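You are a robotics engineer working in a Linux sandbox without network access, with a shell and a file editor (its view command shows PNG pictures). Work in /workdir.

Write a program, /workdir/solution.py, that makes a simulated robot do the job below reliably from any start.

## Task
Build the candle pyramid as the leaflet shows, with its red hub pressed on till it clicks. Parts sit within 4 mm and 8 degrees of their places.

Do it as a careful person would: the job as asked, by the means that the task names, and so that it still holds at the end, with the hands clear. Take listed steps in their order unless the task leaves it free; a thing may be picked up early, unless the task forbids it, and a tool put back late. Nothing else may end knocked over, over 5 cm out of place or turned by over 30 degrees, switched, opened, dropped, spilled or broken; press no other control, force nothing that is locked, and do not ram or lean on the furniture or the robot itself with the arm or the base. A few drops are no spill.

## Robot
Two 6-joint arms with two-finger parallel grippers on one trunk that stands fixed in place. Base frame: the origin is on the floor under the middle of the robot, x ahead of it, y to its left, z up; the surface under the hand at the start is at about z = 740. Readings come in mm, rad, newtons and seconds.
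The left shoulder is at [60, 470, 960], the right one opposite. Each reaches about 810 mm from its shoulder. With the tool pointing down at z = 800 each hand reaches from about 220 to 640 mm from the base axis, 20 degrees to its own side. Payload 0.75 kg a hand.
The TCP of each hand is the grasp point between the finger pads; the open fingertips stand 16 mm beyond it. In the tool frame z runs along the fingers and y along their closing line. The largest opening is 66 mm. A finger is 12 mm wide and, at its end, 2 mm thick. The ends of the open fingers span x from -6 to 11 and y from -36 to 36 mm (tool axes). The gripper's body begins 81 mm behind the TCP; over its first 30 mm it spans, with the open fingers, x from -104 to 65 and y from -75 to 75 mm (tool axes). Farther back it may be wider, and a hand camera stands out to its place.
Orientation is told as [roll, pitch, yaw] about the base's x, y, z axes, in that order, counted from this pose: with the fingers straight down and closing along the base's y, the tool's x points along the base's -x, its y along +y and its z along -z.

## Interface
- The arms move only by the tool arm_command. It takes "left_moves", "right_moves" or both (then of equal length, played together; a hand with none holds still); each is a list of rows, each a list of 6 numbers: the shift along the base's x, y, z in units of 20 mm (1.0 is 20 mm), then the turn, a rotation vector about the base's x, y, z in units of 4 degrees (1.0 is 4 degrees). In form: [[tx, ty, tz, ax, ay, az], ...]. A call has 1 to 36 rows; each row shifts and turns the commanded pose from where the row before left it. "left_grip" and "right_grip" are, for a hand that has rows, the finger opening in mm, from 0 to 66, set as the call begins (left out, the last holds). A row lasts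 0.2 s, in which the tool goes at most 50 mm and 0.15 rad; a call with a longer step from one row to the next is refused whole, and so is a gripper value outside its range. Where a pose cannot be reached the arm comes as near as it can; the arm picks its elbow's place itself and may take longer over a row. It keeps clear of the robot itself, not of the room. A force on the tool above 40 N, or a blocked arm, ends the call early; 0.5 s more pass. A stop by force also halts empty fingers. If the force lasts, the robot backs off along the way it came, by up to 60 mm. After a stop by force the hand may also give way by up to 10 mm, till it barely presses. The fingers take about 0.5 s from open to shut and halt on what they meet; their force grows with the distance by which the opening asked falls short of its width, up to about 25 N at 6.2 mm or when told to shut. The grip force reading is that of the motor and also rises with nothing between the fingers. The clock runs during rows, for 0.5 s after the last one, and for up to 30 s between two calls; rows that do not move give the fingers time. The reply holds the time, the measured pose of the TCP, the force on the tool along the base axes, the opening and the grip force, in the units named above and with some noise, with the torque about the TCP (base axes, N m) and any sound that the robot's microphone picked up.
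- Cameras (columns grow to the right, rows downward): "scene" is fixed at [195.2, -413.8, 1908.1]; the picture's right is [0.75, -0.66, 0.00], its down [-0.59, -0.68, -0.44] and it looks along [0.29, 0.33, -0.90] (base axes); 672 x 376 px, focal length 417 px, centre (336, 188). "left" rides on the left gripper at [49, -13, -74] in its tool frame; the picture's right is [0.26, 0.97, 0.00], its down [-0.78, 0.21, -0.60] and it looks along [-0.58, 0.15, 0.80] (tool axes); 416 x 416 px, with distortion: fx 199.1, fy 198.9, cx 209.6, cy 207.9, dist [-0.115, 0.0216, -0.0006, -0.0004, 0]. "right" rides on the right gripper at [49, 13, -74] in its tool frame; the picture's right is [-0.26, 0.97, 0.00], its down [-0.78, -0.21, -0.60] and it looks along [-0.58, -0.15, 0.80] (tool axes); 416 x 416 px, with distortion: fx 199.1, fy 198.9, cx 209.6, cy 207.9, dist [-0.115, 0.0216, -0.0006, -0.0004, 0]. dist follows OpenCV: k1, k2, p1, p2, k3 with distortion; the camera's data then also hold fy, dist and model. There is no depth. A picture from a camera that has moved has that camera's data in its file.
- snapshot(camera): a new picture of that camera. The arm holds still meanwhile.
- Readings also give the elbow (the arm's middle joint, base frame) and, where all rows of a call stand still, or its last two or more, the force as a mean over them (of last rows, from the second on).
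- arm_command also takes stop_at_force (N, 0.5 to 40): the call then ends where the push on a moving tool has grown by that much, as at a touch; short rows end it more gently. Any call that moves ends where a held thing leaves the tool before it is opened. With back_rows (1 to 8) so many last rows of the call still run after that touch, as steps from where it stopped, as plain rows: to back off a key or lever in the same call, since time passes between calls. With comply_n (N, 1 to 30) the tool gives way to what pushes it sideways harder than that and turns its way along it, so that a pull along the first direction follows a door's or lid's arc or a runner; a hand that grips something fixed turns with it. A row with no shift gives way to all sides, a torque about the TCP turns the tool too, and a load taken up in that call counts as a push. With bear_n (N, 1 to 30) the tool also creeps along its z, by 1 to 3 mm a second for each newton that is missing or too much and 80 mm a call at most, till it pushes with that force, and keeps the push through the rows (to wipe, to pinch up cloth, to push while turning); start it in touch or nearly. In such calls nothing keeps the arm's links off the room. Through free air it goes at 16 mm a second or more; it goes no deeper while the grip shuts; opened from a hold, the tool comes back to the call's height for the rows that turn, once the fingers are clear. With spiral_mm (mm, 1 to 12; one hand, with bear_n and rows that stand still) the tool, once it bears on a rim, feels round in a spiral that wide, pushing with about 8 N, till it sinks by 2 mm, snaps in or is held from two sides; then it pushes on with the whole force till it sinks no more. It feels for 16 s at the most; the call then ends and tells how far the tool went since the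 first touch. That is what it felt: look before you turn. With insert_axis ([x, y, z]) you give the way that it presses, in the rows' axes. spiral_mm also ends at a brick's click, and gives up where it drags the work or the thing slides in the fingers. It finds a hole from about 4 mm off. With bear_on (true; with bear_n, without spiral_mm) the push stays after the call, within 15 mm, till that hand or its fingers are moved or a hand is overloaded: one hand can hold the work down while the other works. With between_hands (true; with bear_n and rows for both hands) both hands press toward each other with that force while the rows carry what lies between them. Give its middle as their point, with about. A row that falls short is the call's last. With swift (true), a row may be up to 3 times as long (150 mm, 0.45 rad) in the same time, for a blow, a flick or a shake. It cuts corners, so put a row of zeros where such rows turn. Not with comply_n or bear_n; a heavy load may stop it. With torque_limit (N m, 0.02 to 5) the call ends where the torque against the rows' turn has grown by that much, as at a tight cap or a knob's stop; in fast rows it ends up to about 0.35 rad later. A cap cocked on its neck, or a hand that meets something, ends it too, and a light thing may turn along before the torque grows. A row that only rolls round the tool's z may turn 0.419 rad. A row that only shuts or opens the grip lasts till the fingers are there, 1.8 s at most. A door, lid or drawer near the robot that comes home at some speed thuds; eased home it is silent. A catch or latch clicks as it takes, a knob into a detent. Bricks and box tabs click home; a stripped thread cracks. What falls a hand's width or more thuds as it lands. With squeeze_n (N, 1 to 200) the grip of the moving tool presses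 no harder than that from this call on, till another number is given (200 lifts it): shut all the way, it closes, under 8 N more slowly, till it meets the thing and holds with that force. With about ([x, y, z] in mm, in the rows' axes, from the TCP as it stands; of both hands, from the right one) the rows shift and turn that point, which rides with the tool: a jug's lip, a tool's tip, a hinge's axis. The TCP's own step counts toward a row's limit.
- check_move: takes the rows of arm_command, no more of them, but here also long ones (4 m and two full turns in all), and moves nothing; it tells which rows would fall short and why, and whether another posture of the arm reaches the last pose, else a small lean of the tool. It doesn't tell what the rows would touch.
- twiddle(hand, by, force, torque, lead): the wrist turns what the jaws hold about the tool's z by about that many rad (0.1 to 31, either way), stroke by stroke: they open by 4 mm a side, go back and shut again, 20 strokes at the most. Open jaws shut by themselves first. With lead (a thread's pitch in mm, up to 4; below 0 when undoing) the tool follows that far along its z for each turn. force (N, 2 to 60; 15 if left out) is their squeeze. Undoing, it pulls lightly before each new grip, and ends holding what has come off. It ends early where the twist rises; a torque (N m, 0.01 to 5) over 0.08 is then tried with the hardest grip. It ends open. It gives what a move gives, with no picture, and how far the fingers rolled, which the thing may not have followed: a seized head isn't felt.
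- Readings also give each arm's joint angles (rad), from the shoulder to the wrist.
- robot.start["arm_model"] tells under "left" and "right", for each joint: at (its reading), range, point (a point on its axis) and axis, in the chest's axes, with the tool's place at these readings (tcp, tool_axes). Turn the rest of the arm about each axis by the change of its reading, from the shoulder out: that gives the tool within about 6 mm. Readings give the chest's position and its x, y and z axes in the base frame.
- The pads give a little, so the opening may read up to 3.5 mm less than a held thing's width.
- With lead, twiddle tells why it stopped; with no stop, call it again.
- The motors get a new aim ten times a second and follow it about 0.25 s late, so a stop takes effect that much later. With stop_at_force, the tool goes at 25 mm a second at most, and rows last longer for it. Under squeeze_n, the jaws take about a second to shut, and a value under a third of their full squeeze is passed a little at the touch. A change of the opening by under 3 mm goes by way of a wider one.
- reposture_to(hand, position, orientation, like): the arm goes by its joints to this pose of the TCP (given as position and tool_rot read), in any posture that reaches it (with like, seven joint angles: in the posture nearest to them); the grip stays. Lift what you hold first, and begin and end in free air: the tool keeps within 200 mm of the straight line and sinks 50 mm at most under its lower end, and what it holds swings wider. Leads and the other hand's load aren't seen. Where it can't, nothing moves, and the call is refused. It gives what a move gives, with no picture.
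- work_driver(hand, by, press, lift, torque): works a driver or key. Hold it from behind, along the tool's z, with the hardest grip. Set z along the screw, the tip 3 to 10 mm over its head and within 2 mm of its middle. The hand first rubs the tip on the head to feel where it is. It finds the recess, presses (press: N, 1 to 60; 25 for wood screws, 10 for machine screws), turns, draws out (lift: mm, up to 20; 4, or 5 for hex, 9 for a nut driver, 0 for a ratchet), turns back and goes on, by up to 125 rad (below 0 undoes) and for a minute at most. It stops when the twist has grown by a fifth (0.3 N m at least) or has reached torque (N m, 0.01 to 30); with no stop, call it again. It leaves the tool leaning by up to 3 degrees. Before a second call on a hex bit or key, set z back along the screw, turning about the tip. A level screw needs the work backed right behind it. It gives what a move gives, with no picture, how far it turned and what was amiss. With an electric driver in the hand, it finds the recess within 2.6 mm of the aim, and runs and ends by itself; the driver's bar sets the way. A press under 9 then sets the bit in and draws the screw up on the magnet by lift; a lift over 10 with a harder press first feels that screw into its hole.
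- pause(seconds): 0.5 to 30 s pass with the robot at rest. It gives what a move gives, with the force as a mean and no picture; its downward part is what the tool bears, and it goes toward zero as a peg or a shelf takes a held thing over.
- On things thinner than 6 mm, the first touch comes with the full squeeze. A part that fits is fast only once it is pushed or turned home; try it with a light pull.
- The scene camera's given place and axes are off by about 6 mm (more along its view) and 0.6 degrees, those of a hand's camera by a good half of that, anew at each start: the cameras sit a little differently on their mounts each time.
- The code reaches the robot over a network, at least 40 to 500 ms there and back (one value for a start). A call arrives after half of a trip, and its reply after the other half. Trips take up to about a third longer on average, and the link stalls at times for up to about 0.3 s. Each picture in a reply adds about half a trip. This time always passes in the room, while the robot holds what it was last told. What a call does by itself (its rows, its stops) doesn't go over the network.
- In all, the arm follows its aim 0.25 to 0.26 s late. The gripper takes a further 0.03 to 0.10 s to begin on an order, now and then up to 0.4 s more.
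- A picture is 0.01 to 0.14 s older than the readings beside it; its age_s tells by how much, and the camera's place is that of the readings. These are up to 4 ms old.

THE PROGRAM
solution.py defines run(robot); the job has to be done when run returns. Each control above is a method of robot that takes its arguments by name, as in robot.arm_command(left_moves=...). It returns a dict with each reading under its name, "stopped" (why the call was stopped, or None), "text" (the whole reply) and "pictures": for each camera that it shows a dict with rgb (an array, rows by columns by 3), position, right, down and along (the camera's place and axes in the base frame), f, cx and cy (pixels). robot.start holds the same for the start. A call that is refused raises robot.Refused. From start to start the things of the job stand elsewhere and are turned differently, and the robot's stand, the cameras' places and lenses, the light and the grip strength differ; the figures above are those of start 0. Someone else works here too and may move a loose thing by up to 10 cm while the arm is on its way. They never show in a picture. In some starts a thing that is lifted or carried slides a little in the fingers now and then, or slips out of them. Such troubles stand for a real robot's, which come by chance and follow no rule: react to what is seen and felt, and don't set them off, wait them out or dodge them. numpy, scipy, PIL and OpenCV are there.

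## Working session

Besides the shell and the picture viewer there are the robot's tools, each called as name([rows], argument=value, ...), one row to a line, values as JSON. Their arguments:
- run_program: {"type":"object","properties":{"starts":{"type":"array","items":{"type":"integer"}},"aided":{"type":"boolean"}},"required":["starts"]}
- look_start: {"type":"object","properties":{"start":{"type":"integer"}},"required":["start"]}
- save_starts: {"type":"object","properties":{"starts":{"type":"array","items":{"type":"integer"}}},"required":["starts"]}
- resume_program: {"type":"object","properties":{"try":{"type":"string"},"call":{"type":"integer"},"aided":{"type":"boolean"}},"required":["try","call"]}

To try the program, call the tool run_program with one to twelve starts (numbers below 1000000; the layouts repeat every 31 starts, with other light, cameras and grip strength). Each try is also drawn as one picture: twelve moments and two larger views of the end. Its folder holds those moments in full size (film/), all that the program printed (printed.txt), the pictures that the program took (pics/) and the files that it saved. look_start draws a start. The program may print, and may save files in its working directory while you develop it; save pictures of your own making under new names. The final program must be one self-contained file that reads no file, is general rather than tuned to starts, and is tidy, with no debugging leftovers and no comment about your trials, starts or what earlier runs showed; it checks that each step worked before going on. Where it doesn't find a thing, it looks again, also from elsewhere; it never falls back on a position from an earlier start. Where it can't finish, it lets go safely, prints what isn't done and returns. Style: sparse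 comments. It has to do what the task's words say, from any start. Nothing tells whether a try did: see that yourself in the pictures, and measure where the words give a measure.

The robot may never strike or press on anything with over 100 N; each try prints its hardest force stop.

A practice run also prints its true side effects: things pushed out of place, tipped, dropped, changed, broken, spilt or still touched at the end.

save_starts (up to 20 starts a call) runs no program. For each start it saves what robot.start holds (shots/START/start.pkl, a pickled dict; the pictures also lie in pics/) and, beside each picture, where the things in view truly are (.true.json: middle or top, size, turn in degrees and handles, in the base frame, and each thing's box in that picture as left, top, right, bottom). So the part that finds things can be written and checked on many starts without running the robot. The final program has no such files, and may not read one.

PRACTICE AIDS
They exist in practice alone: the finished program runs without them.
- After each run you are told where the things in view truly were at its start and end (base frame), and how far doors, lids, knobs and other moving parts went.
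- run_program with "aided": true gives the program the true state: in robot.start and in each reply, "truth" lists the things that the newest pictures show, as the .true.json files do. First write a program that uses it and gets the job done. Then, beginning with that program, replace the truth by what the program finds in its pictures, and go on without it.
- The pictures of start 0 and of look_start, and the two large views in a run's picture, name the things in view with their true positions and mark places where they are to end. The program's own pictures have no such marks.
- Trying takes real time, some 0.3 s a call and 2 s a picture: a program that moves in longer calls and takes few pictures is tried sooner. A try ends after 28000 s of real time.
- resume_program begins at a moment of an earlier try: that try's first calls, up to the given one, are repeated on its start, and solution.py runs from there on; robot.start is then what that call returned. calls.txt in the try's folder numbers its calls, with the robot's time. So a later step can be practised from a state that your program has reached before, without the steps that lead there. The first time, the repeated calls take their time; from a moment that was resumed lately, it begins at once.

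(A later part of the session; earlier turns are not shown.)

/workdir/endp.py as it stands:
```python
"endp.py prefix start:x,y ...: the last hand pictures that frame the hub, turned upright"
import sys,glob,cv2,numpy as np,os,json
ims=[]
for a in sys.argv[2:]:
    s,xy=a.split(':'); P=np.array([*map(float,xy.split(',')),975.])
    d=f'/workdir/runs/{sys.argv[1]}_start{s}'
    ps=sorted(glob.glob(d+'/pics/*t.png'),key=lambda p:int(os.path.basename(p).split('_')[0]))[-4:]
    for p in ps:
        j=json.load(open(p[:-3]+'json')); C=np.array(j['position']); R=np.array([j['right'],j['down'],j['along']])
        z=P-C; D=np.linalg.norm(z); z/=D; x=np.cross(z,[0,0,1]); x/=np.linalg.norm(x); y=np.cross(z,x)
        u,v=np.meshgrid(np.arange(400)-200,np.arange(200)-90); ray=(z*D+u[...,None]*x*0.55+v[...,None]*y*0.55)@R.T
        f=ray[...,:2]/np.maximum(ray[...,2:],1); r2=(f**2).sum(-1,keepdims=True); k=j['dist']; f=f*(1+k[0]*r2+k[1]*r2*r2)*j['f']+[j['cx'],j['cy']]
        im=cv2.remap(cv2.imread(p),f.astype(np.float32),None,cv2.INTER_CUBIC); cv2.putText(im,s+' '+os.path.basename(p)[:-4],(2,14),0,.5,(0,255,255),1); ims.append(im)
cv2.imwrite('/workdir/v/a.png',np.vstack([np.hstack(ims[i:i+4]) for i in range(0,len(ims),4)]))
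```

run_program(starts=[439,441,443,446,448,451,453,457,458,459,461,464])

```text
start 439: the program ran to its end; ended at 1598 s after 876 calls; force stops 0; side effects: none; picture: runs/040_start439/film.png
truly, at the start (base frame, mm): pyramid base middle [409.0, -133.0, 760.0], turned -88.0 degrees; turntable middle [702.0, -449.0, 844.0], turned 121.0 degrees; little fir tree middle [245.0, -181.0, 772.0], turned -114.0 degrees; pyramid candle middle [235.0, 262.0, 782.0], turned -92.0 degrees; little fir tree middle [449.0, 360.0, 772.0], turned 12.0 degrees; pyramid candle middle [233.0, 217.0, 782.0], turned -92.0 degrees; little fir tree middle [582.0, 190.0, 772.0], turned 129.0 degrees; pyramid candle middle [232.0, 172.0, 782.0], turned -92.0 degrees; turned pillar middle [488.0, -340.0, 841.0], turned -90.0 degrees; turned pillar middle [488.0, -385.0, 841.0], turned -90.0 degrees; turned pillar middle [488.0, -430.0, 841.0], turned -90.0 degrees; three-armed yoke middle [306.0, -353.0, 745.0], turned 53.0 degrees; pyramid vane middle [531.0, 349.0, 747.0], turned -80.0 degrees; pyramid vane middle [330.0, 250.0, 747.0], turned 83.0 degrees; pyramid vane middle [458.0, 165.0, 765.0], turned 0.0 degrees; pyramid vane middle [535.0, 82.0, 747.0], turned -17.0 degrees
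truly, at the end (base frame, mm): pyramid base middle [368.0, -129.0, 760.0], turned -90.0 degrees; turntable middle [367.0, -129.0, 864.0], turned 8.0 degrees; little fir tree middle [394.0, -107.0, 821.0], turned 19.0 degrees; pyramid candle middle [289.0, -129.0, 801.0], turned 19.0 degrees; little fir tree middle [372.0, -162.0, 821.0], turned 152.0 degrees; pyramid candle middle [407.0, -60.0, 801.0], turned -46.0 degrees; little fir tree middle [336.0, -116.0, 821.0], turned -143.0 degrees; pyramid candle middle [408.0, -197.0, 801.0], turned -113.0 degrees; turned pillar middle [333.0, -189.0, 835.0], turned -48.0 degrees; turned pillar middle [438.0, -128.0, 835.0], turned -38.0 degrees; turned pillar middle [333.0, -68.0, 835.0], turned -152.0 degrees; three-armed yoke middle [359.0, -114.0, 915.0], turned 30.0 degrees; pyramid vane middle [357.0, -56.0, 981.0], turned 98.0 degrees; pyramid vane middle [299.0, -101.0, 981.0], turned 158.0 degrees; pyramid vane middle [309.0, -173.0, 981.0], turned -142.0 degrees; pyramid vane middle [435.0, -156.0, 982.0], turned -22.0 degrees
The pyramid is built.

start 441: the program ran to its end; ended at 1658 s after 1013 calls; force stops 0; side effects: none; picture: runs/040_start441/film.png
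truly, at the start (base frame, mm): pyramid base middle [405.0, -153.0, 760.0], turned -92.0 degrees; turntable middle [640.0, -427.0, 844.0], turned 15.0 degrees; little fir tree middle [553.0, 62.0, 772.0], turned -52.0 degrees; pyramid candle middle [228.0, 233.0, 782.0], turned -84.0 degrees; little fir tree middle [344.0, 190.0, 772.0], turned 90.0 degrees; pyramid candle middle [233.0, 188.0, 782.0], turned -84.0 degrees; little fir tree middle [257.0, -237.0, 772.0], turned -68.0 degrees; pyramid candle middle [237.0, 144.0, 782.0], turned -84.0 degrees; turned pillar middle [475.0, -309.0, 841.0], turned -90.0 degrees; turned pillar middle [474.0, -354.0, 841.0], turned -90.0 degrees; turned pillar middle [474.0, -399.0, 841.0], turned -90.0 degrees; three-armed yoke middle [289.0, -351.0, 745.0], turned -92.0 degrees; pyramid vane middle [558.0, 332.0, 747.0], turned -117.0 degrees; pyramid vane middle [458.0, 215.0, 765.0], turned 0.0 degrees; pyramid vane middle [287.0, 399.0, 747.0], turned 103.0 degrees; pyramid vane middle [458.0, 115.0, 765.0], turned 0.0 degrees
truly, at the end (base frame, mm): pyramid base middle [361.0, -129.0, 760.0], turned -90.0 degrees; turntable middle [361.0, -129.0, 864.0], turned -121.0 degrees; little fir tree middle [361.0, -163.0, 821.0], turned 89.0 degrees; pyramid candle middle [400.0, -60.0, 801.0], turned -36.0 degrees; little fir tree middle [332.0, -111.0, 821.0], turned -105.0 degrees; pyramid candle middle [401.0, -197.0, 801.0], turned -109.0 degrees; pyramid candle middle [282.0, -129.0, 801.0], turned 179.0 degrees; turned pillar middle [326.0, -190.0, 835.0], turned -65.0 degrees; turned pillar middle [431.0, -128.0, 835.0], turned -60.0 degrees; turned pillar middle [325.0, -68.0, 835.0], turned -170.0 degrees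; three-armed yoke middle [352.0, -114.0, 915.0], turned 30.0 degrees; pyramid vane middle [379.0, -200.0, 982.0], turned -76.0 degrees; pyramid vane middle [309.0, -180.0, 981.0], turned -136.0 degrees; pyramid vane middle [343.0, -57.0, 981.0], turned 104.0 degrees; pyramid vane middle [413.0, -77.0, 982.0], turned 44.0 degrees; pyramid vane middle [290.0, -109.0, 981.0], turned 164.0 degrees
The pyramid is built.

start 443: the program ran to its end; ended at 1340 s after 870 calls; force stops 0; side effects: none; picture: runs/040_start443/film.png
truly, at the start (base frame, mm): pyramid base middle [316.0, -6.0, 760.0], turned -178.0 degrees; turntable middle [421.0, -478.0, 835.0], turned -39.0 degrees; little fir tree middle [510.0, 138.0, 772.0], turned 107.0 degrees; pyramid candle middle [220.0, 397.0, 782.0], turned -83.0 degrees; little fir tree middle [340.0, 389.0, 772.0], turned 154.0 degrees; pyramid candle middle [225.0, 352.0, 782.0], turned -83.0 degrees; little fir tree middle [345.0, 157.0, 772.0], turned -43.0 degrees; pyramid candle middle [230.0, 307.0, 782.0], turned -83.0 degrees; turned pillar middle [449.0, -180.0, 841.0], turned -91.0 degrees; turned pillar middle [448.0, -225.0, 841.0], turned -91.0 degrees; turned pillar middle [447.0, -270.0, 841.0], turned -91.0 degrees; three-armed yoke middle [321.0, -224.0, 745.0], turned -93.0 degrees; pyramid vane middle [561.0, 430.0, 747.0], turned -4.0 degrees; pyramid vane middle [567.0, 241.0, 747.0], turned 69.0 degrees; pyramid vane middle [458.0, 315.0, 765.0], turned 0.0 degrees; pyramid vane middle [500.0, -35.0, 747.0], turned 86.0 degrees
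truly, at the end (base frame, mm): pyramid base middle [316.0, -6.0, 760.0], turned -178.0 degrees; turntable middle [316.0, -6.0, 864.0], turned -126.0 degrees; little fir tree middle [347.0, 8.0, 821.0], turned -20.0 degrees; pyramid candle middle [386.0, -43.0, 801.0], turned -176.0 degrees; little fir tree middle [312.0, -40.0, 821.0], turned 107.0 degrees; pyramid candle middle [249.0, -49.0, 801.0], turned 68.0 degrees; little fir tree middle [288.0, 13.0, 821.0], turned -49.0 degrees; pyramid candle middle [312.0, 72.0, 801.0], turned -54.0 degrees; turned pillar middle [318.0, -76.0, 835.0], turned -75.0 degrees; turned pillar middle [375.0, 31.0, 835.0], turned -47.0 degrees; three-armed yoke middle [316.0, -23.0, 915.0], turned -178.0 degrees; pyramid vane middle [345.0, -74.0, 982.0], turned -67.0 degrees; pyramid vane middle [360.0, 52.0, 981.0], turned 53.0 degrees; pyramid vane middle [287.0, 61.0, 981.0], turned 113.0 degrees; pyramid vane middle [272.0, -65.0, 982.0], turned -127.0 degrees; pyramid vane middle [243.0, 3.0, 982.0], turned 173.0 degrees
The pyramid is built.

start 446: the program ran to its end; ended at 1760 s after 951 calls; force stops 0; side effects: none; picture: runs/040_start446/film.png
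truly, at the start (base frame, mm): pyramid base middle [528.0, -118.0, 760.0], turned -95.0 degrees; turntable middle [642.0, -442.0, 844.0], turned 83.0 degrees; little fir tree middle [381.0, 153.0, 772.0], turned -112.0 degrees; pyramid candle middle [315.0, 309.0, 782.0], turned -89.0 degrees; little fir tree middle [625.0, 90.0, 772.0], turned -45.0 degrees; pyramid candle middle [316.0, 264.0, 782.0], turned -89.0 degrees; little fir tree middle [351.0, 27.0, 772.0], turned -139.0 degrees; pyramid candle middle [317.0, 219.0, 782.0], turned -89.0 degrees; turned pillar middle [538.0, -290.0, 841.0], turned -90.0 degrees; turned pillar middle [538.0, -335.0, 841.0], turned -90.0 degrees; turned pillar middle [538.0, -380.0, 841.0], turned -90.0 degrees; three-armed yoke middle [337.0, -330.0, 745.0], turned 85.0 degrees; pyramid vane middle [594.0, 329.0, 747.0], turned 36.0 degrees; pyramid vane middle [448.0, 399.0, 747.0], turned 8.0 degrees; pyramid vane middle [503.0, 213.0, 765.0], turned -1.0 degrees; pyramid vane middle [502.0, 163.0, 765.0], turned -1.0 degrees
truly, at the end (base frame, mm): pyramid base middle [427.0, -76.0, 760.0], turned -90.0 degrees; turntable middle [427.0, -76.0, 864.0], turned -159.0 degrees; little fir tree middle [405.0, -102.0, 821.0], turned -146.0 degrees; pyramid candle middle [348.0, -76.0, 801.0], turned -10.0 degrees; pyramid candle middle [467.0, -8.0, 801.0], turned -60.0 degrees; little fir tree middle [460.0, -81.0, 821.0], turned 8.0 degrees; pyramid candle middle [467.0, -144.0, 801.0], turned -79.0 degrees; turned pillar middle [392.0, -137.0, 835.0], turned -51.0 degrees; turned pillar middle [497.0, -76.0, 835.0], turned -58.0 degrees; turned pillar middle [392.0, -16.0, 835.0], turned -166.0 degrees; three-armed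 yoke middle [419.0, -61.0, 915.0], turned 30.0 degrees; pyramid vane middle [397.0, -143.0, 981.0], turned -114.0 degrees; pyramid vane middle [354.0, -84.0, 981.0], turned -174.0 degrees; pyramid vane middle [456.0, -9.0, 982.0], turned 66.0 degrees; pyramid vane middle [499.0, -69.0, 982.0], turned 6.0 degrees; pyramid vane middle [470.0, -135.0, 981.0], turned -54.0 degrees
vane: the place is out of reach; trying again
The pyramid is built.

start 448: the program ran to its end; ended at 1710 s after 846 calls; force stops 0; side effects: none; picture: runs/040_start448/film.png
truly, at the start (base frame, mm): pyramid base middle [417.0, -94.0, 760.0], turned -91.0 degrees; turntable middle [308.0, -504.0, 844.0], turned 22.0 degrees; little fir tree middle [346.0, 232.0, 772.0], turned -166.0 degrees; pyramid candle middle [219.0, 283.0, 782.0], turned -86.0 degrees; little fir tree middle [240.0, -137.0, 772.0], turned -177.0 degrees; pyramid candle middle [223.0, 238.0, 782.0], turned -86.0 degrees; little fir tree middle [499.0, 49.0, 772.0], turned 35.0 degrees; pyramid candle middle [226.0, 193.0, 782.0], turned -86.0 degrees; turned pillar middle [488.0, -290.0, 841.0], turned -90.0 degrees; turned pillar middle [488.0, -335.0, 841.0], turned -90.0 degrees; turned pillar middle [488.0, -380.0, 841.0], turned -90.0 degrees; three-armed yoke middle [320.0, -318.0, 745.0], turned 9.0 degrees; pyramid vane middle [591.0, 367.0, 747.0], turned 0.0 degrees; pyramid vane middle [458.0, 265.0, 765.0], turned 0.0 degrees; pyramid vane middle [310.0, 325.0, 747.0], turned 74.0 degrees; pyramid vane middle [458.0, 165.0, 765.0], turned 0.0 degrees
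truly, at the end (base frame, mm): pyramid base middle [417.0, -95.0, 760.0], turned -91.0 degrees; turntable middle [417.0, -95.0, 864.0], turned 101.0 degrees; little fir tree middle [406.0, -127.0, 821.0], turned 143.0 degrees; pyramid candle middle [455.0, -163.0, 801.0], turned 107.0 degrees; little fir tree middle [450.0, -88.0, 821.0], turned -124.0 degrees; pyramid candle middle [338.0, -94.0, 801.0], turned 18.0 degrees; little fir tree middle [394.0, -69.0, 821.0], turned 105.0 degrees; turned pillar middle [381.0, -155.0, 835.0], turned -50.0 degrees; turned pillar middle [487.0, -95.0, 835.0], turned -83.0 degrees; turned pillar middle [383.0, -33.0, 835.0], turned -138.0 degrees; three-armed yoke middle [409.0, -109.0, 915.0], turned 149.0 degrees; pyramid vane middle [369.0, -39.0, 982.0], turned 131.0 degrees; pyramid vane middle [345.0, -108.0, 982.0], turned -169.0 degrees; pyramid vane middle [465.0, -150.0, 981.0], turned -49.0 degrees; pyramid vane middle [393.0, -164.0, 982.0], turned -109.0 degrees; pyramid vane middle [442.0, -26.0, 981.0], turned 71.0 degrees
The pyramid is built.

start 451: the program ran to its end; ended at 1944 s after 1114 calls; force stops 0; side effects: none; picture: runs/040_start451/film.png
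truly, at the start (base frame, mm): pyramid base middle [571.0, -88.0, 760.0], turned 1.0 degrees; turntable middle [433.0, -465.0, 844.0], turned 5.0 degrees; little fir tree middle [333.0, 359.0, 772.0], turned 88.0 degrees; pyramid candle middle [289.0, 350.0, 782.0], turned -90.0 degrees; little fir tree middle [268.0, 6.0, 772.0], turned -176.0 degrees; pyramid candle middle [289.0, 305.0, 782.0], turned -90.0 degrees; little fir tree middle [388.0, 282.0, 772.0], turned 90.0 degrees; pyramid candle middle [289.0, 260.0, 782.0], turned -90.0 degrees; turned pillar middle [568.0, -298.0, 841.0], turned -98.0 degrees; turned pillar middle [562.0, -342.0, 841.0], turned -98.0 degrees; turned pillar middle [556.0, -387.0, 841.0], turned -98.0 degrees; three-armed yoke middle [317.0, -310.0, 745.0], turned -89.0 degrees; pyramid vane middle [441.0, 435.0, 747.0], turned -130.0 degrees; pyramid vane middle [638.0, 101.0, 747.0], turned 72.0 degrees; pyramid vane middle [373.0, 26.0, 747.0], turned 79.0 degrees; pyramid vane middle [561.0, 169.0, 747.0], turned 67.0 degrees
truly, at the end (base frame, mm): pyramid base middle [489.0, -70.0, 760.0], turned 31.0 degrees; turntable middle [489.0, -71.0, 864.0], turned -65.0 degrees; little fir tree middle [516.0, -90.0, 821.0], turned 82.0 degrees; pyramid candle middle [410.0, -71.0, 801.0], turned -5.0 degrees; little fir tree middle [458.0, -85.0, 821.0], turned 53.0 degrees; pyramid candle middle [528.0, -2.0, 801.0], turned 113.0 degrees; pyramid candle middle [529.0, -139.0, 801.0], turned 60.0 degrees; turned pillar middle [454.0, -131.0, 835.0], turned -73.0 degrees; turned pillar middle [453.0, -10.0, 835.0], turned -122.0 degrees; turned pillar middle [559.0, -70.0, 835.0], turned -74.0 degrees; three-armed yoke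 middle [480.0, -55.0, 915.0], turned 31.0 degrees; pyramid vane middle [458.0, -4.0, 982.0], turned 115.0 degrees; pyramid vane middle [531.0, -11.0, 982.0], turned 55.0 degrees; pyramid vane middle [520.0, -137.0, 982.0], turned -65.0 degrees; pyramid vane middle [447.0, -131.0, 981.0], turned -125.0 degrees; pyramid vane middle [416.0, -64.0, 981.0], turned 175.0 degrees
vane: the rotor is out of reach; trying again
vane: the rotor is out of reach; trying again
vane: the rotor is out of reach; trying again
vane: the rotor is out of reach; trying again
vane: the rotor is out of reach; trying again
vane: the rotor is out of reach; trying again
vane: the rotor is out of reach; trying again
vane: the rotor is out of reach; trying again
vane: the vane slipped out; trying again
The pyramid is built.

start 453: the program ran to its end; ended at 1581 s after 927 calls; force stops 0; side effects: none; picture: runs/040_start453/film.png
truly, at the start (base frame, mm): pyramid base middle [342.0, -96.0, 760.0], turned -89.0 degrees; turntable middle [579.0, -471.0, 844.0], turned 5.0 degrees; little fir tree middle [482.0, 432.0, 772.0], turned 88.0 degrees; pyramid candle middle [232.0, 322.0, 782.0], turned -89.0 degrees; little fir tree middle [619.0, 130.0, 772.0], turned 125.0 degrees; pyramid candle middle [233.0, 277.0, 782.0], turned -89.0 degrees; little fir tree middle [299.0, 87.0, 772.0], turned -92.0 degrees; pyramid candle middle [234.0, 232.0, 782.0], turned -89.0 degrees; turned pillar middle [438.0, -290.0, 841.0], turned -90.0 degrees; turned pillar middle [438.0, -335.0, 841.0], turned -90.0 degrees; turned pillar middle [438.0, -380.0, 841.0], turned -90.0 degrees; three-armed yoke middle [288.0, -306.0, 745.0], turned -31.0 degrees; pyramid vane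 middle [399.0, 323.0, 765.0], turned -1.0 degrees; pyramid vane middle [399.0, 273.0, 765.0], turned -1.0 degrees; pyramid vane middle [399.0, 223.0, 765.0], turned -1.0 degrees; pyramid vane middle [292.0, 435.0, 747.0], turned 60.0 degrees
truly, at the end (base frame, mm): pyramid base middle [341.0, -96.0, 760.0], turned -88.0 degrees; turntable middle [340.0, -96.0, 864.0], turned -147.0 degrees; little fir tree middle [325.0, -126.0, 821.0], turned -161.0 degrees; pyramid candle middle [383.0, -163.0, 801.0], turned 124.0 degrees; little fir tree middle [374.0, -95.0, 821.0], turned -114.0 degrees; pyramid candle middle [262.0, -99.0, 801.0], turned 29.0 degrees; little fir tree middle [322.0, -67.0, 821.0], turned 167.0 degrees; pyramid candle middle [377.0, -27.0, 801.0], turned -42.0 degrees; turned pillar middle [308.0, -158.0, 835.0], turned -57.0 degrees; turned pillar middle [411.0, -93.0, 835.0], turned -58.0 degrees; turned pillar middle [303.0, -37.0, 835.0], turned -163.0 degrees; three-armed yoke middle [358.0, -95.0, 915.0], turned -88.0 degrees; pyramid vane middle [349.0, -168.0, 982.0], turned -84.0 degrees; pyramid vane middle [273.0, -66.0, 981.0], turned 156.0 degrees; pyramid vane middle [281.0, -139.0, 982.0], turned -144.0 degrees; pyramid vane middle [407.0, -125.0, 982.0], turned -24.0 degrees
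vane: the vane slid in the fingers; trying again
The pyramid is built.

start 457: the program ran to its end; ended at 1237 s after 811 calls; force stops 0; side effects: none; picture: runs/040_start457/film.png
truly, at the start (base frame, mm): pyramid base middle [376.0, 3.0, 760.0], turned -91.0 degrees; turntable middle [590.0, -82.0, 844.0], turned 117.0 degrees; little fir tree middle [387.0, 404.0, 772.0], turned -76.0 degrees; pyramid candle middle [270.0, 417.0, 782.0], turned -84.0 degrees; little fir tree middle [383.0, 148.0, 772.0], turned -141.0 degrees; pyramid candle middle [274.0, 373.0, 782.0], turned -84.0 degrees; little fir tree middle [518.0, 23.0, 772.0], turned -45.0 degrees; pyramid candle middle [279.0, 328.0, 782.0], turned -84.0 degrees; turned pillar middle [569.0, -217.0, 841.0], turned -99.0 degrees; turned pillar middle [562.0, -261.0, 841.0], turned -99.0 degrees; turned pillar middle [554.0, -306.0, 841.0], turned -99.0 degrees; three-armed yoke middle [340.0, -215.0, 745.0], turned -95.0 degrees; pyramid vane middle [489.0, 447.0, 759.0], turned -150.0 degrees; pyramid vane middle [406.0, 267.0, 747.0], turned -94.0 degrees; pyramid vane middle [516.0, 297.0, 765.0], turned 1.0 degrees; pyramid vane middle [622.0, 176.0, 747.0], turned -23.0 degrees
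truly, at the end (base frame, mm): pyramid base middle [376.0, 2.0, 760.0], turned -90.0 degrees; turntable middle [376.0, 2.0, 864.0], turned 115.0 degrees; little fir tree middle [348.0, 21.0, 821.0], turned 125.0 degrees; pyramid candle middle [415.0, -67.0, 801.0], turned 104.0 degrees; pyramid candle middle [297.0, 2.0, 801.0], turned 13.0 degrees; little fir tree middle [373.0, -32.0, 821.0], turned -55.0 degrees; turned pillar middle [341.0, -59.0, 835.0], turned -60.0 degrees; turned pillar middle [446.0, 1.0, 835.0], turned -56.0 degrees; turned pillar middle [342.0, 62.0, 835.0], turned -125.0 degrees; three-armed yoke middle [368.0, -13.0, 915.0], turned 150.0 degrees; pyramid vane middle [426.0, 55.0, 982.0], turned 47.0 degrees; pyramid vane middle [447.0, -15.0, 982.0], turned -13.0 degrees; pyramid vane middle [354.0, 72.0, 982.0], turned 107.0 degrees; pyramid vane middle [398.0, -68.0, 981.0], turned -73.0 degrees; pyramid vane middle [304.0, 18.0, 982.0], turned 167.0 degrees; pyramid vane middle [326.0, -52.0, 982.0], turned -133.0 degrees
The pyramid is built.

start 458: the program ran to its end; ended at 1269 s after 890 calls; force stops 0; side effects: none; picture: runs/040_start458/film.png
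truly, at the start (base frame, mm): pyramid base middle [423.0, 7.0, 760.0], turned 91.0 degrees; turntable middle [242.0, -417.0, 844.0], turned 12.0 degrees; little fir tree middle [598.0, 283.0, 772.0], turned 76.0 degrees; pyramid candle middle [208.0, 380.0, 782.0], turned -90.0 degrees; little fir tree middle [311.0, 369.0, 772.0], turned -58.0 degrees; pyramid candle middle [209.0, 335.0, 782.0], turned -90.0 degrees; little fir tree middle [276.0, 147.0, 772.0], turned -134.0 degrees; pyramid candle middle [209.0, 290.0, 782.0], turned -90.0 degrees; turned pillar middle [481.0, -200.0, 841.0], turned -79.0 degrees; turned pillar middle [490.0, -244.0, 841.0], turned -79.0 degrees; turned pillar middle [498.0, -288.0, 841.0], turned -79.0 degrees; three-armed yoke middle [260.0, -247.0, 745.0], turned 20.0 degrees; pyramid vane middle [498.0, 525.0, 747.0], turned 16.0 degrees; pyramid vane middle [419.0, 381.0, 765.0], turned 0.0 degrees; pyramid vane middle [419.0, 331.0, 765.0], turned 0.0 degrees; pyramid vane middle [290.0, 244.0, 747.0], turned -109.0 degrees
truly, at the end (base frame, mm): pyramid base middle [426.0, -10.0, 760.0], turned 150.0 degrees; turntable middle [426.0, -10.0, 864.0], turned 66.0 degrees; little fir tree middle [399.0, -30.0, 821.0], turned 143.0 degrees; pyramid candle middle [466.0, 58.0, 801.0], turned -29.0 degrees; little fir tree middle [423.0, 24.0, 821.0], turned 40.0 degrees; pyramid candle middle [348.0, -10.0, 801.0], turned 61.0 degrees; pyramid candle middle [466.0, -79.0, 801.0], turned 150.0 degrees; turned pillar middle [391.0, -71.0, 835.0], turned -45.0 degrees; turned pillar middle [391.0, 50.0, 835.0], turned -144.0 degrees; turned pillar middle [496.0, -10.0, 835.0], turned -69.0 degrees; three-armed yoke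 middle [417.0, -25.0, 915.0], turned 150.0 degrees; pyramid vane middle [483.0, -56.0, 982.0], turned -39.0 degrees; pyramid vane middle [369.0, 36.0, 981.0], turned 141.0 degrees; pyramid vane middle [358.0, -36.0, 981.0], turned -159.0 degrees; pyramid vane middle [438.0, 62.0, 982.0], turned 81.0 degrees; pyramid vane middle [495.0, 16.0, 982.0], turned 21.0 degrees
yoke: the yoke is not where it was; trying again
The pyramid is built.

start 459: the program ran to its end; ended at 1534 s after 869 calls; force stops 0; side effects: none; picture: runs/040_start459/film.png
truly, at the start (base frame, mm): pyramid base middle [390.0, -141.0, 760.0], turned -82.0 degrees; turntable middle [428.0, -696.0, 835.0], turned 84.0 degrees; little fir tree middle [355.0, 375.0, 772.0], turned -66.0 degrees; pyramid candle middle [197.0, 269.0, 782.0], turned -90.0 degrees; little fir tree middle [270.0, 166.0, 772.0], turned -51.0 degrees; pyramid candle middle [196.0, 224.0, 782.0], turned -90.0 degrees; little fir tree middle [256.0, 22.0, 772.0], turned 136.0 degrees; pyramid candle middle [196.0, 179.0, 782.0], turned -90.0 degrees; turned pillar middle [432.0, -373.0, 841.0], turned -84.0 degrees; turned pillar middle [437.0, -418.0, 841.0], turned -84.0 degrees; turned pillar middle [442.0, -462.0, 841.0], turned -84.0 degrees; three-armed yoke middle [310.0, -352.0, 745.0], turned -89.0 degrees; pyramid vane middle [598.0, 257.0, 747.0], turned -122.0 degrees; pyramid vane middle [408.0, 215.0, 765.0], turned 0.0 degrees; pyramid vane middle [408.0, 165.0, 765.0], turned 0.0 degrees; pyramid vane middle [408.0, 115.0, 765.0], turned 0.0 degrees
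truly, at the end (base frame, mm): pyramid base middle [337.0, -137.0, 760.0], turned -89.0 degrees; turntable middle [337.0, -137.0, 864.0], turned -166.0 degrees; little fir tree middle [329.0, -104.0, 821.0], turned -60.0 degrees; pyramid candle middle [258.0, -139.0, 801.0], turned 48.0 degrees; little fir tree middle [370.0, -146.0, 821.0], turned -87.0 degrees; pyramid candle middle [375.0, -67.0, 801.0], turned -18.0 degrees; little fir tree middle [312.0, -160.0, 821.0], turned 27.0 degrees; pyramid candle middle [378.0, -204.0, 801.0], turned 147.0 degrees; turned pillar middle [304.0, -198.0, 835.0], turned -37.0 degrees; turned pillar middle [407.0, -135.0, 835.0], turned -56.0 degrees; turned pillar middle [301.0, -77.0, 835.0], turned -146.0 degrees; three-armed yoke middle [329.0, -152.0, 915.0], turned 151.0 degrees; pyramid vane middle [305.0, -71.0, 983.0], turned 116.0 degrees; pyramid vane middle [369.0, -203.0, 981.0], turned -64.0 degrees; pyramid vane middle [410.0, -142.0, 981.0], turned -4.0 degrees; pyramid vane middle [296.0, -197.0, 981.0], turned -124.0 degrees
The pyramid is built.

start 461: the program ran to its end; ended at 2123 s after 1277 calls; force stops 0; side effects: none; picture: runs/040_start461/film.png
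truly, at the start (base frame, mm): pyramid base middle [425.0, -86.0, 760.0], turned -88.0 degrees; turntable middle [671.0, -472.0, 844.0], turned -52.0 degrees; little fir tree middle [337.0, 267.0, 772.0], turned 122.0 degrees; pyramid candle middle [260.0, 384.0, 782.0], turned -94.0 degrees; little fir tree middle [622.0, 307.0, 772.0], turned -160.0 degrees; pyramid candle middle [256.0, 339.0, 782.0], turned -94.0 degrees; little fir tree middle [260.0, -219.0, 772.0], turned -163.0 degrees; pyramid candle middle [253.0, 294.0, 782.0], turned -94.0 degrees; turned pillar middle [518.0, -241.0, 841.0], turned -83.0 degrees; turned pillar middle [523.0, -286.0, 841.0], turned -83.0 degrees; turned pillar middle [529.0, -331.0, 841.0], turned -83.0 degrees; three-armed yoke middle [343.0, -392.0, 745.0], turned -93.0 degrees; pyramid vane middle [573.0, 143.0, 747.0], turned -93.0 degrees; pyramid vane middle [444.0, 409.0, 756.0], turned 140.0 degrees; pyramid vane middle [456.0, 281.0, 765.0], turned 0.0 degrees; pyramid vane middle [456.0, 231.0, 765.0], turned 0.0 degrees
truly, at the end (base frame, mm): pyramid base middle [425.0, -88.0, 760.0], turned -88.0 degrees; turntable middle [425.0, -88.0, 864.0], turned 10.0 degrees; little fir tree middle [421.0, -117.0, 821.0], turned 142.0 degrees; pyramid candle middle [462.0, -18.0, 801.0], turned -15.0 degrees; little fir tree middle [385.0, -74.0, 821.0], turned -96.0 degrees; pyramid candle middle [346.0, -91.0, 801.0], turned 14.0 degrees; pyramid candle middle [467.0, -155.0, 801.0], turned 74.0 degrees; turned pillar middle [392.0, -150.0, 835.0], turned -67.0 degrees; turned pillar middle [388.0, -29.0, 835.0], turned -133.0 degrees; three-armed yoke middle [416.0, -74.0, 915.0], turned 32.0 degrees;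 pyramid vane middle [412.0, -16.0, 981.0], turned 100.0 degrees; pyramid vane middle [369.0, -136.0, 981.0], turned -140.0 degrees; pyramid vane middle [438.0, -160.0, 982.0], turned -80.0 degrees; pyramid vane middle [480.0, -40.0, 982.0], turned 40.0 degrees; pyramid vane middle [494.0, -113.0, 982.0], turned -20.0 degrees; pyramid vane middle [356.0, -64.0, 981.0], turned 160.0 degrees
turntable: the vane is not in the grip; trying again
turntable: the vane slid in the fingers; trying again
vane: the pyramid is not where it was; trying again
vane: out of reach; trying again
tree: out of reach; trying again
tree: not found; trying again
The pyramid is built.

start 464: the program ran to its end; ended at 1488 s after 976 calls; force stops 0; side effects: none; picture: runs/040_start464/film.png
truly, at the start (base frame, mm): pyramid base middle [340.0, 42.0, 760.0], turned 1.0 degrees; turntable middle [529.0, -175.0, 844.0], turned -164.0 degrees; little fir tree middle [218.0, 541.0, 772.0], turned -26.0 degrees; pyramid candle middle [211.0, 458.0, 782.0], turned -91.0 degrees; little fir tree middle [288.0, 438.0, 772.0], turned 50.0 degrees; pyramid candle middle [210.0, 413.0, 782.0], turned -91.0 degrees; little fir tree middle [206.0, 213.0, 777.0], turned -91.0 degrees; pyramid candle middle [209.0, 368.0, 782.0], turned -91.0 degrees; turned pillar middle [405.0, -190.0, 841.0], turned -89.0 degrees; turned pillar middle [406.0, -235.0, 841.0], turned -89.0 degrees; turned pillar middle [407.0, -280.0, 841.0], turned -89.0 degrees; three-armed yoke middle [275.0, -182.0, 745.0], turned 89.0 degrees; pyramid vane middle [559.0, 334.0, 747.0], turned 41.0 degrees; pyramid vane middle [295.0, 306.0, 747.0], turned 65.0 degrees; pyramid vane middle [408.0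, 365.0, 765.0], turned 0.0 degrees; pyramid vane middle [509.0, 141.0, 747.0], turned -107.0 degrees
truly, at the end (base frame, mm): pyramid base middle [340.0, 42.0, 760.0], turned 1.0 degrees; turntable middle [340.0, 42.0, 864.0], turned -149.0 degrees; little fir tree middle [322.0, 71.0, 821.0], turned 43.0 degrees; little fir tree middle [373.0, 42.0, 821.0], turned 18.0 degrees; pyramid candle middle [271.0, 80.0, 801.0], turned 23.0 degrees; little fir tree middle [323.0, 12.0, 821.0], turned 108.0 degrees; pyramid candle middle [408.0, 83.0, 801.0], turned -82.0 degrees; turned pillar middle [401.0, 8.0, 835.0], turned -93.0 degrees; turned pillar middle [280.0, 5.0, 835.0], turned -72.0 degrees; turned pillar middle [339.0, 112.0, 835.0], turned -160.0 degrees; three-armed yoke middle [340.0, 58.0, 915.0], turned 1.0 degrees; pyramid vane middle [269.0, 22.0, 981.0], turned -164.0 degrees; pyramid vane middle [410.0, 62.0, 982.0], turned 16.0 degrees; pyramid vane middle [287.0, 93.0, 981.0], turned 136.0 degrees; pyramid vane middle [392.0, -9.0, 982.0], turned -44.0 degrees; pyramid vane middle [357.0, 113.0, 981.0], turned 76.0 degrees
tree: out of reach; trying again
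yoke: the yoke slipped out; trying again
hub: the hub slipped out; trying again
vane: the vane slid in the fingers; trying again
The pyramid is built.
```

View /workdir/runs/040_start461/film.png

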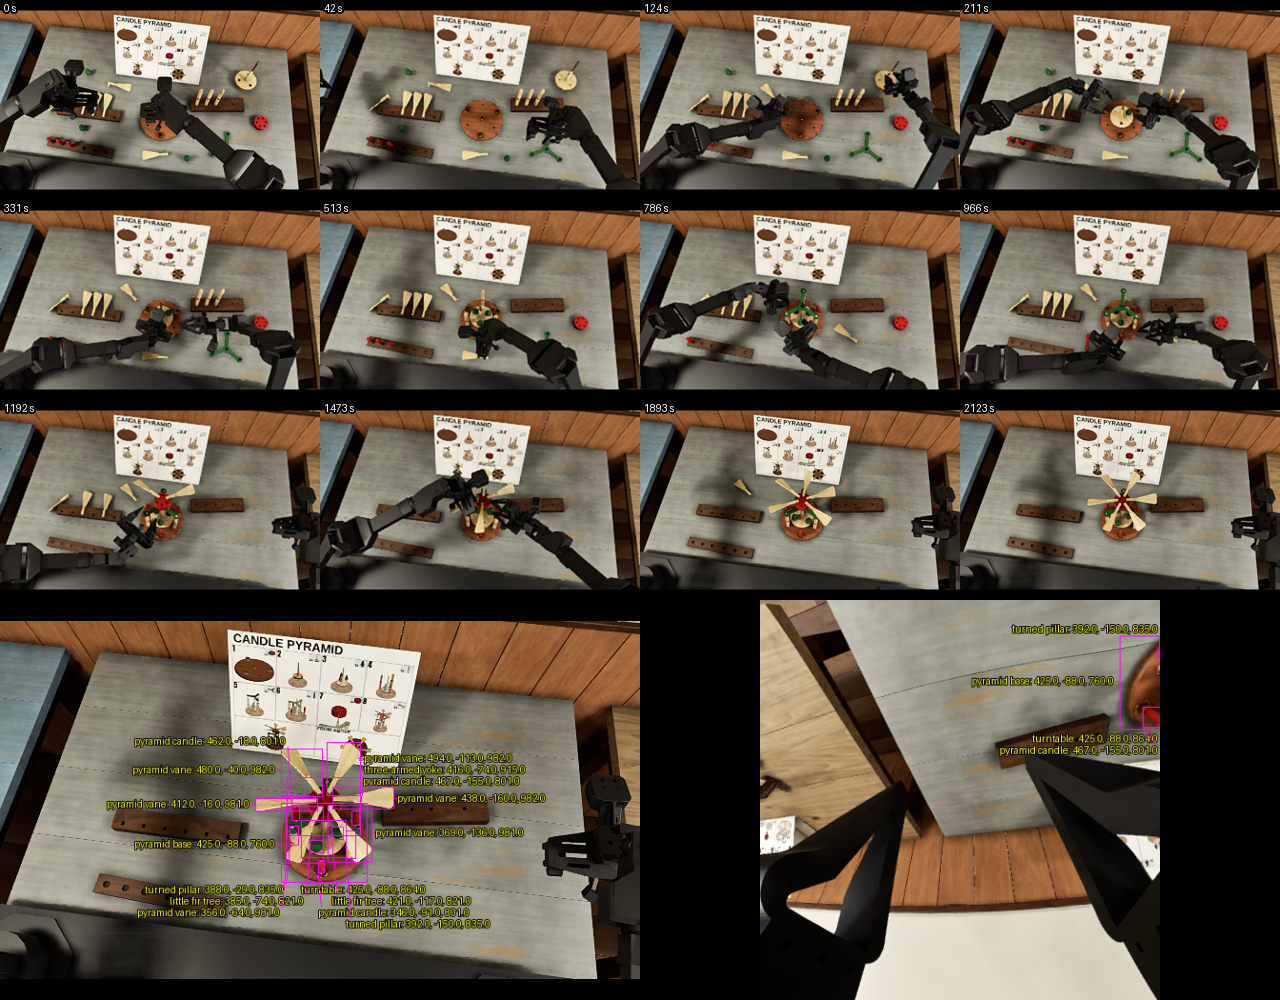

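```bash
cd /workdir && ls runs/040_start461 runs/040_start461/film && cat runs/040_start461/printed.txt && ls runs/040_start461/pics | wc -l && ls src && wc -l src/* && cat pm.py endq.py ends.py && head -30 runs/040_start461/calls.txt | cut -c1-250
```

```text
runs/040_start461:
calls.txt
film
film.png
pics
printed.txt
solution.py

runs/040_start461/film:
00_0s.png
01_42s.png
02_124s.png
03_211s.png
04_331s.png
05_513s.png
06_786s.png
07_966s.png
08_1192s.png
09_1473s.png
10_1893s.png
11_2123s.png
turntable: the vane is not in the grip; trying again
turntable: the vane slid in the fingers; trying again
vane: the pyramid is not where it was; trying again
vane: out of reach; trying again
tree: out of reach; trying again
tree: not found; trying again
The pyramid is built.
870
a_math.py
b_shape.py
c_parts.py
d_vision.py
e_filter.py
f_detect.py
g_world.py
h_motion.py
i_plan.py
j_handle.py
k_build.py
   163 src/a_math.py
   180 src/b_shape.py
    90 src/c_parts.py
   291 src/d_vision.py
   252 src/e_filter.py
   183 src/f_detect.py
   268 src/g_world.py
   345 src/h_motion.py
   389 src/i_plan.py
   400 src/j_handle.py
   255 src/k_build.py
  2816 total
"mont.py run first last [step size cols]"
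import sys,glob,cv2,numpy as np,os
d=glob.glob(f'/workdir/runs/{sys.argv[1]}')[0]; a,b=int(sys.argv[2]),int(sys.argv[3]); step,size,cols=[int(x) for x in sys.argv[4:]]+[1,200,8][len(sys.argv)-4:]
ps=[p for p in sorted(glob.glob(d+'/pics/*.png'),key=lambda p:int(os.path.basename(p).split('_')[0])) if a<=int(os.path.basename(p).split('_')[0])<=b][::step]
ims=[]
for p in ps:
    im=cv2.resize(cv2.imread(p),(size,size),interpolation=cv2.INTER_AREA); cv2.putText(im,os.path.basename(p)[:-4][:6],(2,12),0,.45,(0,255,255),1); ims.append(im)
while len(ims)%cols: ims.append(ims[0]*0)
cv2.imwrite('/workdir/v/a.png',np.vstack([np.hstack(ims[i:i+cols]) for i in range(0,len(ims),cols)])); print(len(ps))
"endq.py prefix start:x,y ...: side and top pictures of the hub, turned upright"
import sys,re
s=open('endp.py').read().replace("[-4:]\n","[-4:]; ps=[ps[0],ps[1]]\n")
exec(s)
"last close pictures of the wheel in unlogged runs: prefix"
import sys,glob,cv2,numpy as np,os
ims=[]
for d in sorted(glob.glob(f'runs/{sys.argv[1]}_*')):
    ps=sorted(glob.glob(d+'/pics/*.png'),key=lambda p:int(os.path.basename(p).split('_')[0]))
    for p in (ps[-4],ps[-1]):
        im=cv2.resize(cv2.imread(p)[:300,58:358],(260,260),interpolation=cv2.INTER_AREA); cv2.putText(im,d[-3:],(2,14),0,.55,(0,255,255),2); ims.append(im)
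while len(ims)%6: ims.append(ims[0]*0)
cv2.imwrite('v/a.png',np.vstack([np.hstack(ims[i:i+6]) for i in range(0,len(ims),6)]))
1 1.2 s arm_command
2 5.0 s arm_command
3 6.3 s arm_command
4 10.3 s arm_command
5 10.4 s snapshot
6 15.7 s arm_command
7 15.8 s snapshot
8 20.3 s arm_command
9 22.7 s arm_command
10 22.9 s snapshot
11 25.6 s arm_command
12 30.7 s arm_command
13 30.8 s snapshot
14 33.6 s arm_command
15 33.8 s snapshot
16 36.5 s arm_command
17 36.6 s snapshot
18 41.5 s arm_command
19 41.6 s snapshot
20 47.5 s arm_command
21 47.6 s snapshot
22 48.9 s arm_command
23 49.0 s snapshot
24 50.1 s arm_command
25 51.1 s arm_command
26 51.2 s snapshot
27 53.0 s arm_command
28 53.8 s arm_command
29 54.8 s arm_command
30 56.8 s arm_command
```

```bash
cd /workdir && cat src/k_build.py
```

```text
# ---------------------------------------------------------------- the job

class Builder(Handler):
    def __init__(self, robot):
        super().__init__(robot)
        self.passed_on, self.missed, self.setbacks, self.reviewed = [], [], 0, False
        self.mishaps = Trouble, robot.Refused, ValueError, IndexError

    def audit(self):
        """Takes back the parts that, also at a second look, have left their seats or sit badly."""
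        doubtful = [body for body in self.seated(*STEPS) if body.trust < 0 or self.sits_badly(body)]
        for body in doubtful:
            self.log("doubt", body.kind, body.trust, body.seat.local(body.local.p), body.local.tilt() / DEG)  #DEV
            body.put(body.parent, Pose(body.seat.p, turn_onto(body.local.R[:, 2], EZ) @ body.local.R), variances(2, 3))
            body.trust = 0.1
        if doubtful and not self.base.lost:
            self.base.loosen(variances((3, 3, 0), (0, 0, 3)))
            self.review(doubtful[:2])
        for body in doubtful:
            if body.trust < 0:
                self.lose(body)
            elif self.sits_badly(body):
                self.log("sits badly", body.kind, body.seat.local(body.local.p), body.local.tilt() / DEG)  #DEV
                body.seat = None
                body.reseatings += 1

    def find(self, bodies):
        """Makes sure that the base and one of these bodies are known; looks for parts that have just gone astray."""
        needed = [body for body in self.of_kind("base", *STEPS)
                  if body.lost and (body in (self.base, *bodies) or body not in self.missed)]
        if needed:
            self.thorough = True
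            for arm in self.arms.values():
                self.park(arm)
            self.discover(self.look("scene"), LANDMARKS)
            self.search(needed, 3 if any(not body.lost for body in bodies) and not self.base.lost else 12)
        self.missed = [body for body in self.bodies if body.lost]
        if self.base.lost or all(body.lost for body in bodies) and self.free_seats(bodies[0].kind):
            self.setbacks += 2
            raise Trouble("not found")

    def make_room(self):
        """Shifts a vane that lies where the base would stand much better; tells whether it did."""
        bar = min([self.site_cost(self.base.pose)] + [cost for cost, _ in self.base_sites()]) - 2.5
        for body in self.loose("vane") if bar > 0 else ():
            if norm(body.pose.p - self.base.pose.p) < 280 and body.pose.tilt() > 15 * DEG and not body.failures:
                with self.supposing(gone=[body]):
                    helps = any(cost < bar for cost, _ in self.base_sites())
                if helps and self.taking([body]):
                    return self.shift([body])
        return False

    def move_base(self):
        """Brings a base that stands awkwardly for the arms to a better place; tells whether it did."""
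        places = [place for place in self.base_sites() if place[0] < self.site_cost(self.base.pose) - 1.5]
        self.log("site", self.base.pose.p.round(), self.site_cost(self.base.pose), [(round(float(c), 1), p.p[:2]) for c, p in places[:1]])  #DEV
        options = []
        for arm in self.arms.values() if places else ():
            costs, grips = self.takings(arm, self.base)
            for cost, place in places[:6]:
                total = cost + costs + self.settings(arm, self.base, place, 30, np.isfinite(costs))[0]
                options.append((total.min(), arm, grips[total.argmin()]))
        best = cheapest(options)
        if best:
            self.base.failures += 1
            self.pick(best[1], self.base, best[2])
            self.put_down(best[1], places)
        return bool(best)

    def shift(self, bodies):
        """Takes up one of these parts, or shoves one, or takes up one that is in their way; tells whether it could."""
        taking = self.taking(bodies)
        for body in () if taking else bodies:
            way = self.shoving(body)
            if way:
                self.shove(way[1], body, *way[2:])
                self.find([body])
                return True
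        taking = taking or self.taking([other for other in map(self.blocker, bodies) if other])
        if not taking:
            return False
        _, arm, body, grip = taking
        costs, grips = self.takings(arm, body, None, PARTS[body.kind].plain)
        if np.isfinite(costs.min()):
            costs, grips = costs[np.isfinite(costs)], grips[np.isfinite(costs)]
            totals = [costs + onward for onward, _ in self.stopovers(arm, body, grips)]
            grip = grips[np.min(totals or [costs], 0).argmin()]
        body.failures += 1
        self.pick(arm, body, grip)
        return True

    def set_aside(self, arm):
        body = arm.held
        places = self.base_sites() if body is self.base else self.stopovers(arm, body, body.local.inv()[None])
        self.put_down(arm, [(np.min(cost), place) for cost, place in places])

    def clear_ground(self, kind):
        """Shifts a later part that would be hard to take beside the grown pyramid; tells whether there was one."""
        for body in self.loose(*STEPS[STEPS.index(kind) + 1:]):
            with self.supposing(due=body):
                later = self.taking([body], rolled=body.failures > 0)
            if later and later[0] > 5 and not body.failures:
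                now = self.taking([body], rolled=False)
                later = not now or now[0] > later[0] - 2
            if not later and body.failures < 4 and self.shift([body]):
                return True
        return False

    def deliver(self, arm):
        """Seats the held part, or else turns the rotor for it or puts it down."""
        body = arm.held
        if body.slid:
            self.unsettle(arm, 2, 3)
            self.look(arm.name, [body])
        if body is self.base:
            return self.set_aside(arm)
        if body.kind == "vane" and body.local.R[2, 2] > 0.55 and self.setbacks % 4 < 3:
            return self.hand_over(arm)
        self.find([body])
        best = None
        if body.kind == self.next_step() and self.setbacks % 3 < 2:
            best = cheapest((costs[0] + bool(angle), seat, angle)
                            for (_, seat, angle), costs in self.seatings(body, {arm: True}).items())
        if not best:
            self.set_aside(arm)
        elif best[2]:
            self.turn_rotor(best[2])
        else:
            self.insert(arm, best[1])

    def advance(self, kind):
        """One piece of work toward seating the next part of this kind."""
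        self.find([body for body in self.of_kind(kind) if not body.seat])
        if kind != self.next_step():
            return
        if kind == "turntable" and self.base.failures < 3 and (self.make_room() or self.move_base()):
            return
        if kind in ("turntable", "pillar", "yoke", "hub") and not self.seated(kind) and self.clear_ground(kind):
            return
        loose = self.loose(kind)
        # A seat beyond one arm's reach can be filled by the other arm from a seat that both reach.
        seated = [body for body in self.seated(kind) if kind in ("pillar", "candle") and body not in self.passed_on]
        plans = self.plan(kind, loose + seated) if loose else []
        self.log(kind, [(round(float(p[0]), 2), p[1].name, round(p[5] / DEG)) for p in plans])  #DEV
        if not plans:
            angle = self.turn_to_take([body for body in loose if body.parent in (self.rotor, self.hub)])
            if angle:
                self.turn_rotor(angle)
            elif not self.shift(loose):
                for body in loose:
                    body.loosen(variances(5, 6))
                    self.lose(body)
                raise Trouble("out of reach")
            return
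        _, arm, body, grip, seat, angle = (min if kind in ROTOR else max)(plans, key=lambda plan: plan[0])
        if angle and not body.parent:
            return self.turn_rotor(angle)
        if body.seat:
            self.passed_on.append(body)
        self.log("take", body.pose.p.round(), body.pose.tilt() / DEG, "grip", grip(PAD).round(), np.arccos(-grip.R[2, 2]) / DEG)  #DEV
        body.failures += 1
        self.pick(arm, body, grip)
        self.insert(arm, seat)
        body.failures -= 1

    def withdraw(self):
        """Gets both hands clear after something went wrong."""
        self.floor = TABLE_Z
        for arm in self.arms.values():
            with contextlib.suppress(*self.mishaps):
                self.relax(arm)
            with contextlib.suppress(*self.mishaps):
                if self.clearance(arm, arm.q[None])[0] < 20:
                    if arm.held:
                        self.slide(arm, arm.pose.shifted(EZ * PARTS[arm.held.kind].rise), 5, free=False)
                    else:
                        self.let_go(arm, max(arm.width, 19))

    def lean(self):
        return norm(self.base.pose.local(self.hub.pose.p)[:2])

    def review(self, bodies):
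        """Looks from both sides at the whole pyramid, and closely at these parts of it."""
        for arm in self.arms.values():
            self.park(arm)
        self.tag = "review"  #DEV
        self.sway(1, 1)
        for arm in self.arms.values():
            if not arm.held:
                self.view(arm, self.base.pose((0, 0, 120)), 280, 25 * DEG)
                self.look(arm.name)
                for body in bodies:
                    top = body.pose((0, 0, body.shape.corners[:, 2].max() if body is self.hub else 10))
                    with contextlib.suppress(Trouble):
                        self.watch(arm, top, top + 18 * level(QUARTERS) + 3 * EZ, 170)
                        self.look(arm.name)
                self.log("lean", self.base.pose.local(self.hub.pose.p))  #DEV
                self.park(arm)

    def proceed(self):
        """Does the next piece of work; tells whether all is done."""
        self.audit()
        holder, kind = next((arm for arm in self.arms.values() if arm.held), None), self.next_step()
        reviewed, self.reviewed = self.reviewed, False
        if holder:
            self.deliver(holder)
        elif kind:
            self.advance(kind)
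        elif not reviewed:
            self.review([self.hub])
            self.reviewed = True
        elif self.lean() > 3:
            self.straighten()
        else:
            return True
        return False

    def build(self):
        record, rounds = 0, 0
        with contextlib.suppress(*self.mishaps):
            self.survey()
        while rounds < 20 and self.setbacks < 9:
            self.checkpoint()  #DEV
            if len(self.seated(*STEPS)) > record:
                record, rounds, self.setbacks = len(self.seated(*STEPS)), 0, 0
            rounds += 1
            self.unrest = min(0.4 * self.setbacks, 1.5)
            try:
                if self.proceed():
                    return
            except self.mishaps as trouble:
                print(f"{self.next_step() or 'last look'}: {trouble}; trying again")
                self.setbacks += 1
                self.withdraw()

    def finish(self):
        """Puts down what is still held, clears the hands and tells how far the job got."""
        for arm in self.arms.values():
            for _ in range(3):
                with contextlib.suppress(*self.mishaps):
                    if arm.held:
                        self.set_aside(arm)
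                with contextlib.suppress(*self.mishaps):
                    self.park(arm)
        missing = [f"{len(self.free_seats(kind))} x {kind}" for kind in STEPS if self.free_seats(kind)]
        missing += ["the rotor leans"] * bool(not missing and self.lean() > 4)
        print("Not in place: " + ", ".join(missing) if missing else "The pyramid is built.")


def run(robot):
    builder = Builder(robot)
    builder.build()
    builder.finish()
```

```bash
cd /workdir && ls runs/040_start461/pics | grep png | sort -n | tail -5 && python pm.py 040_start461 0 2000 6 160 10 && cp v/a.png v/b.png && ls runs/040_start461/pics | grep scene.png | sort -n | tr '\n' ' '
```

```text
1331_right.png
1335_left.png
1338_left.png
1341_right.png
1343_right.png
73
000_scene.png 007_scene.png 659_scene.png 1110_scene.png 1178_scene.png 1210_scene.png 
```

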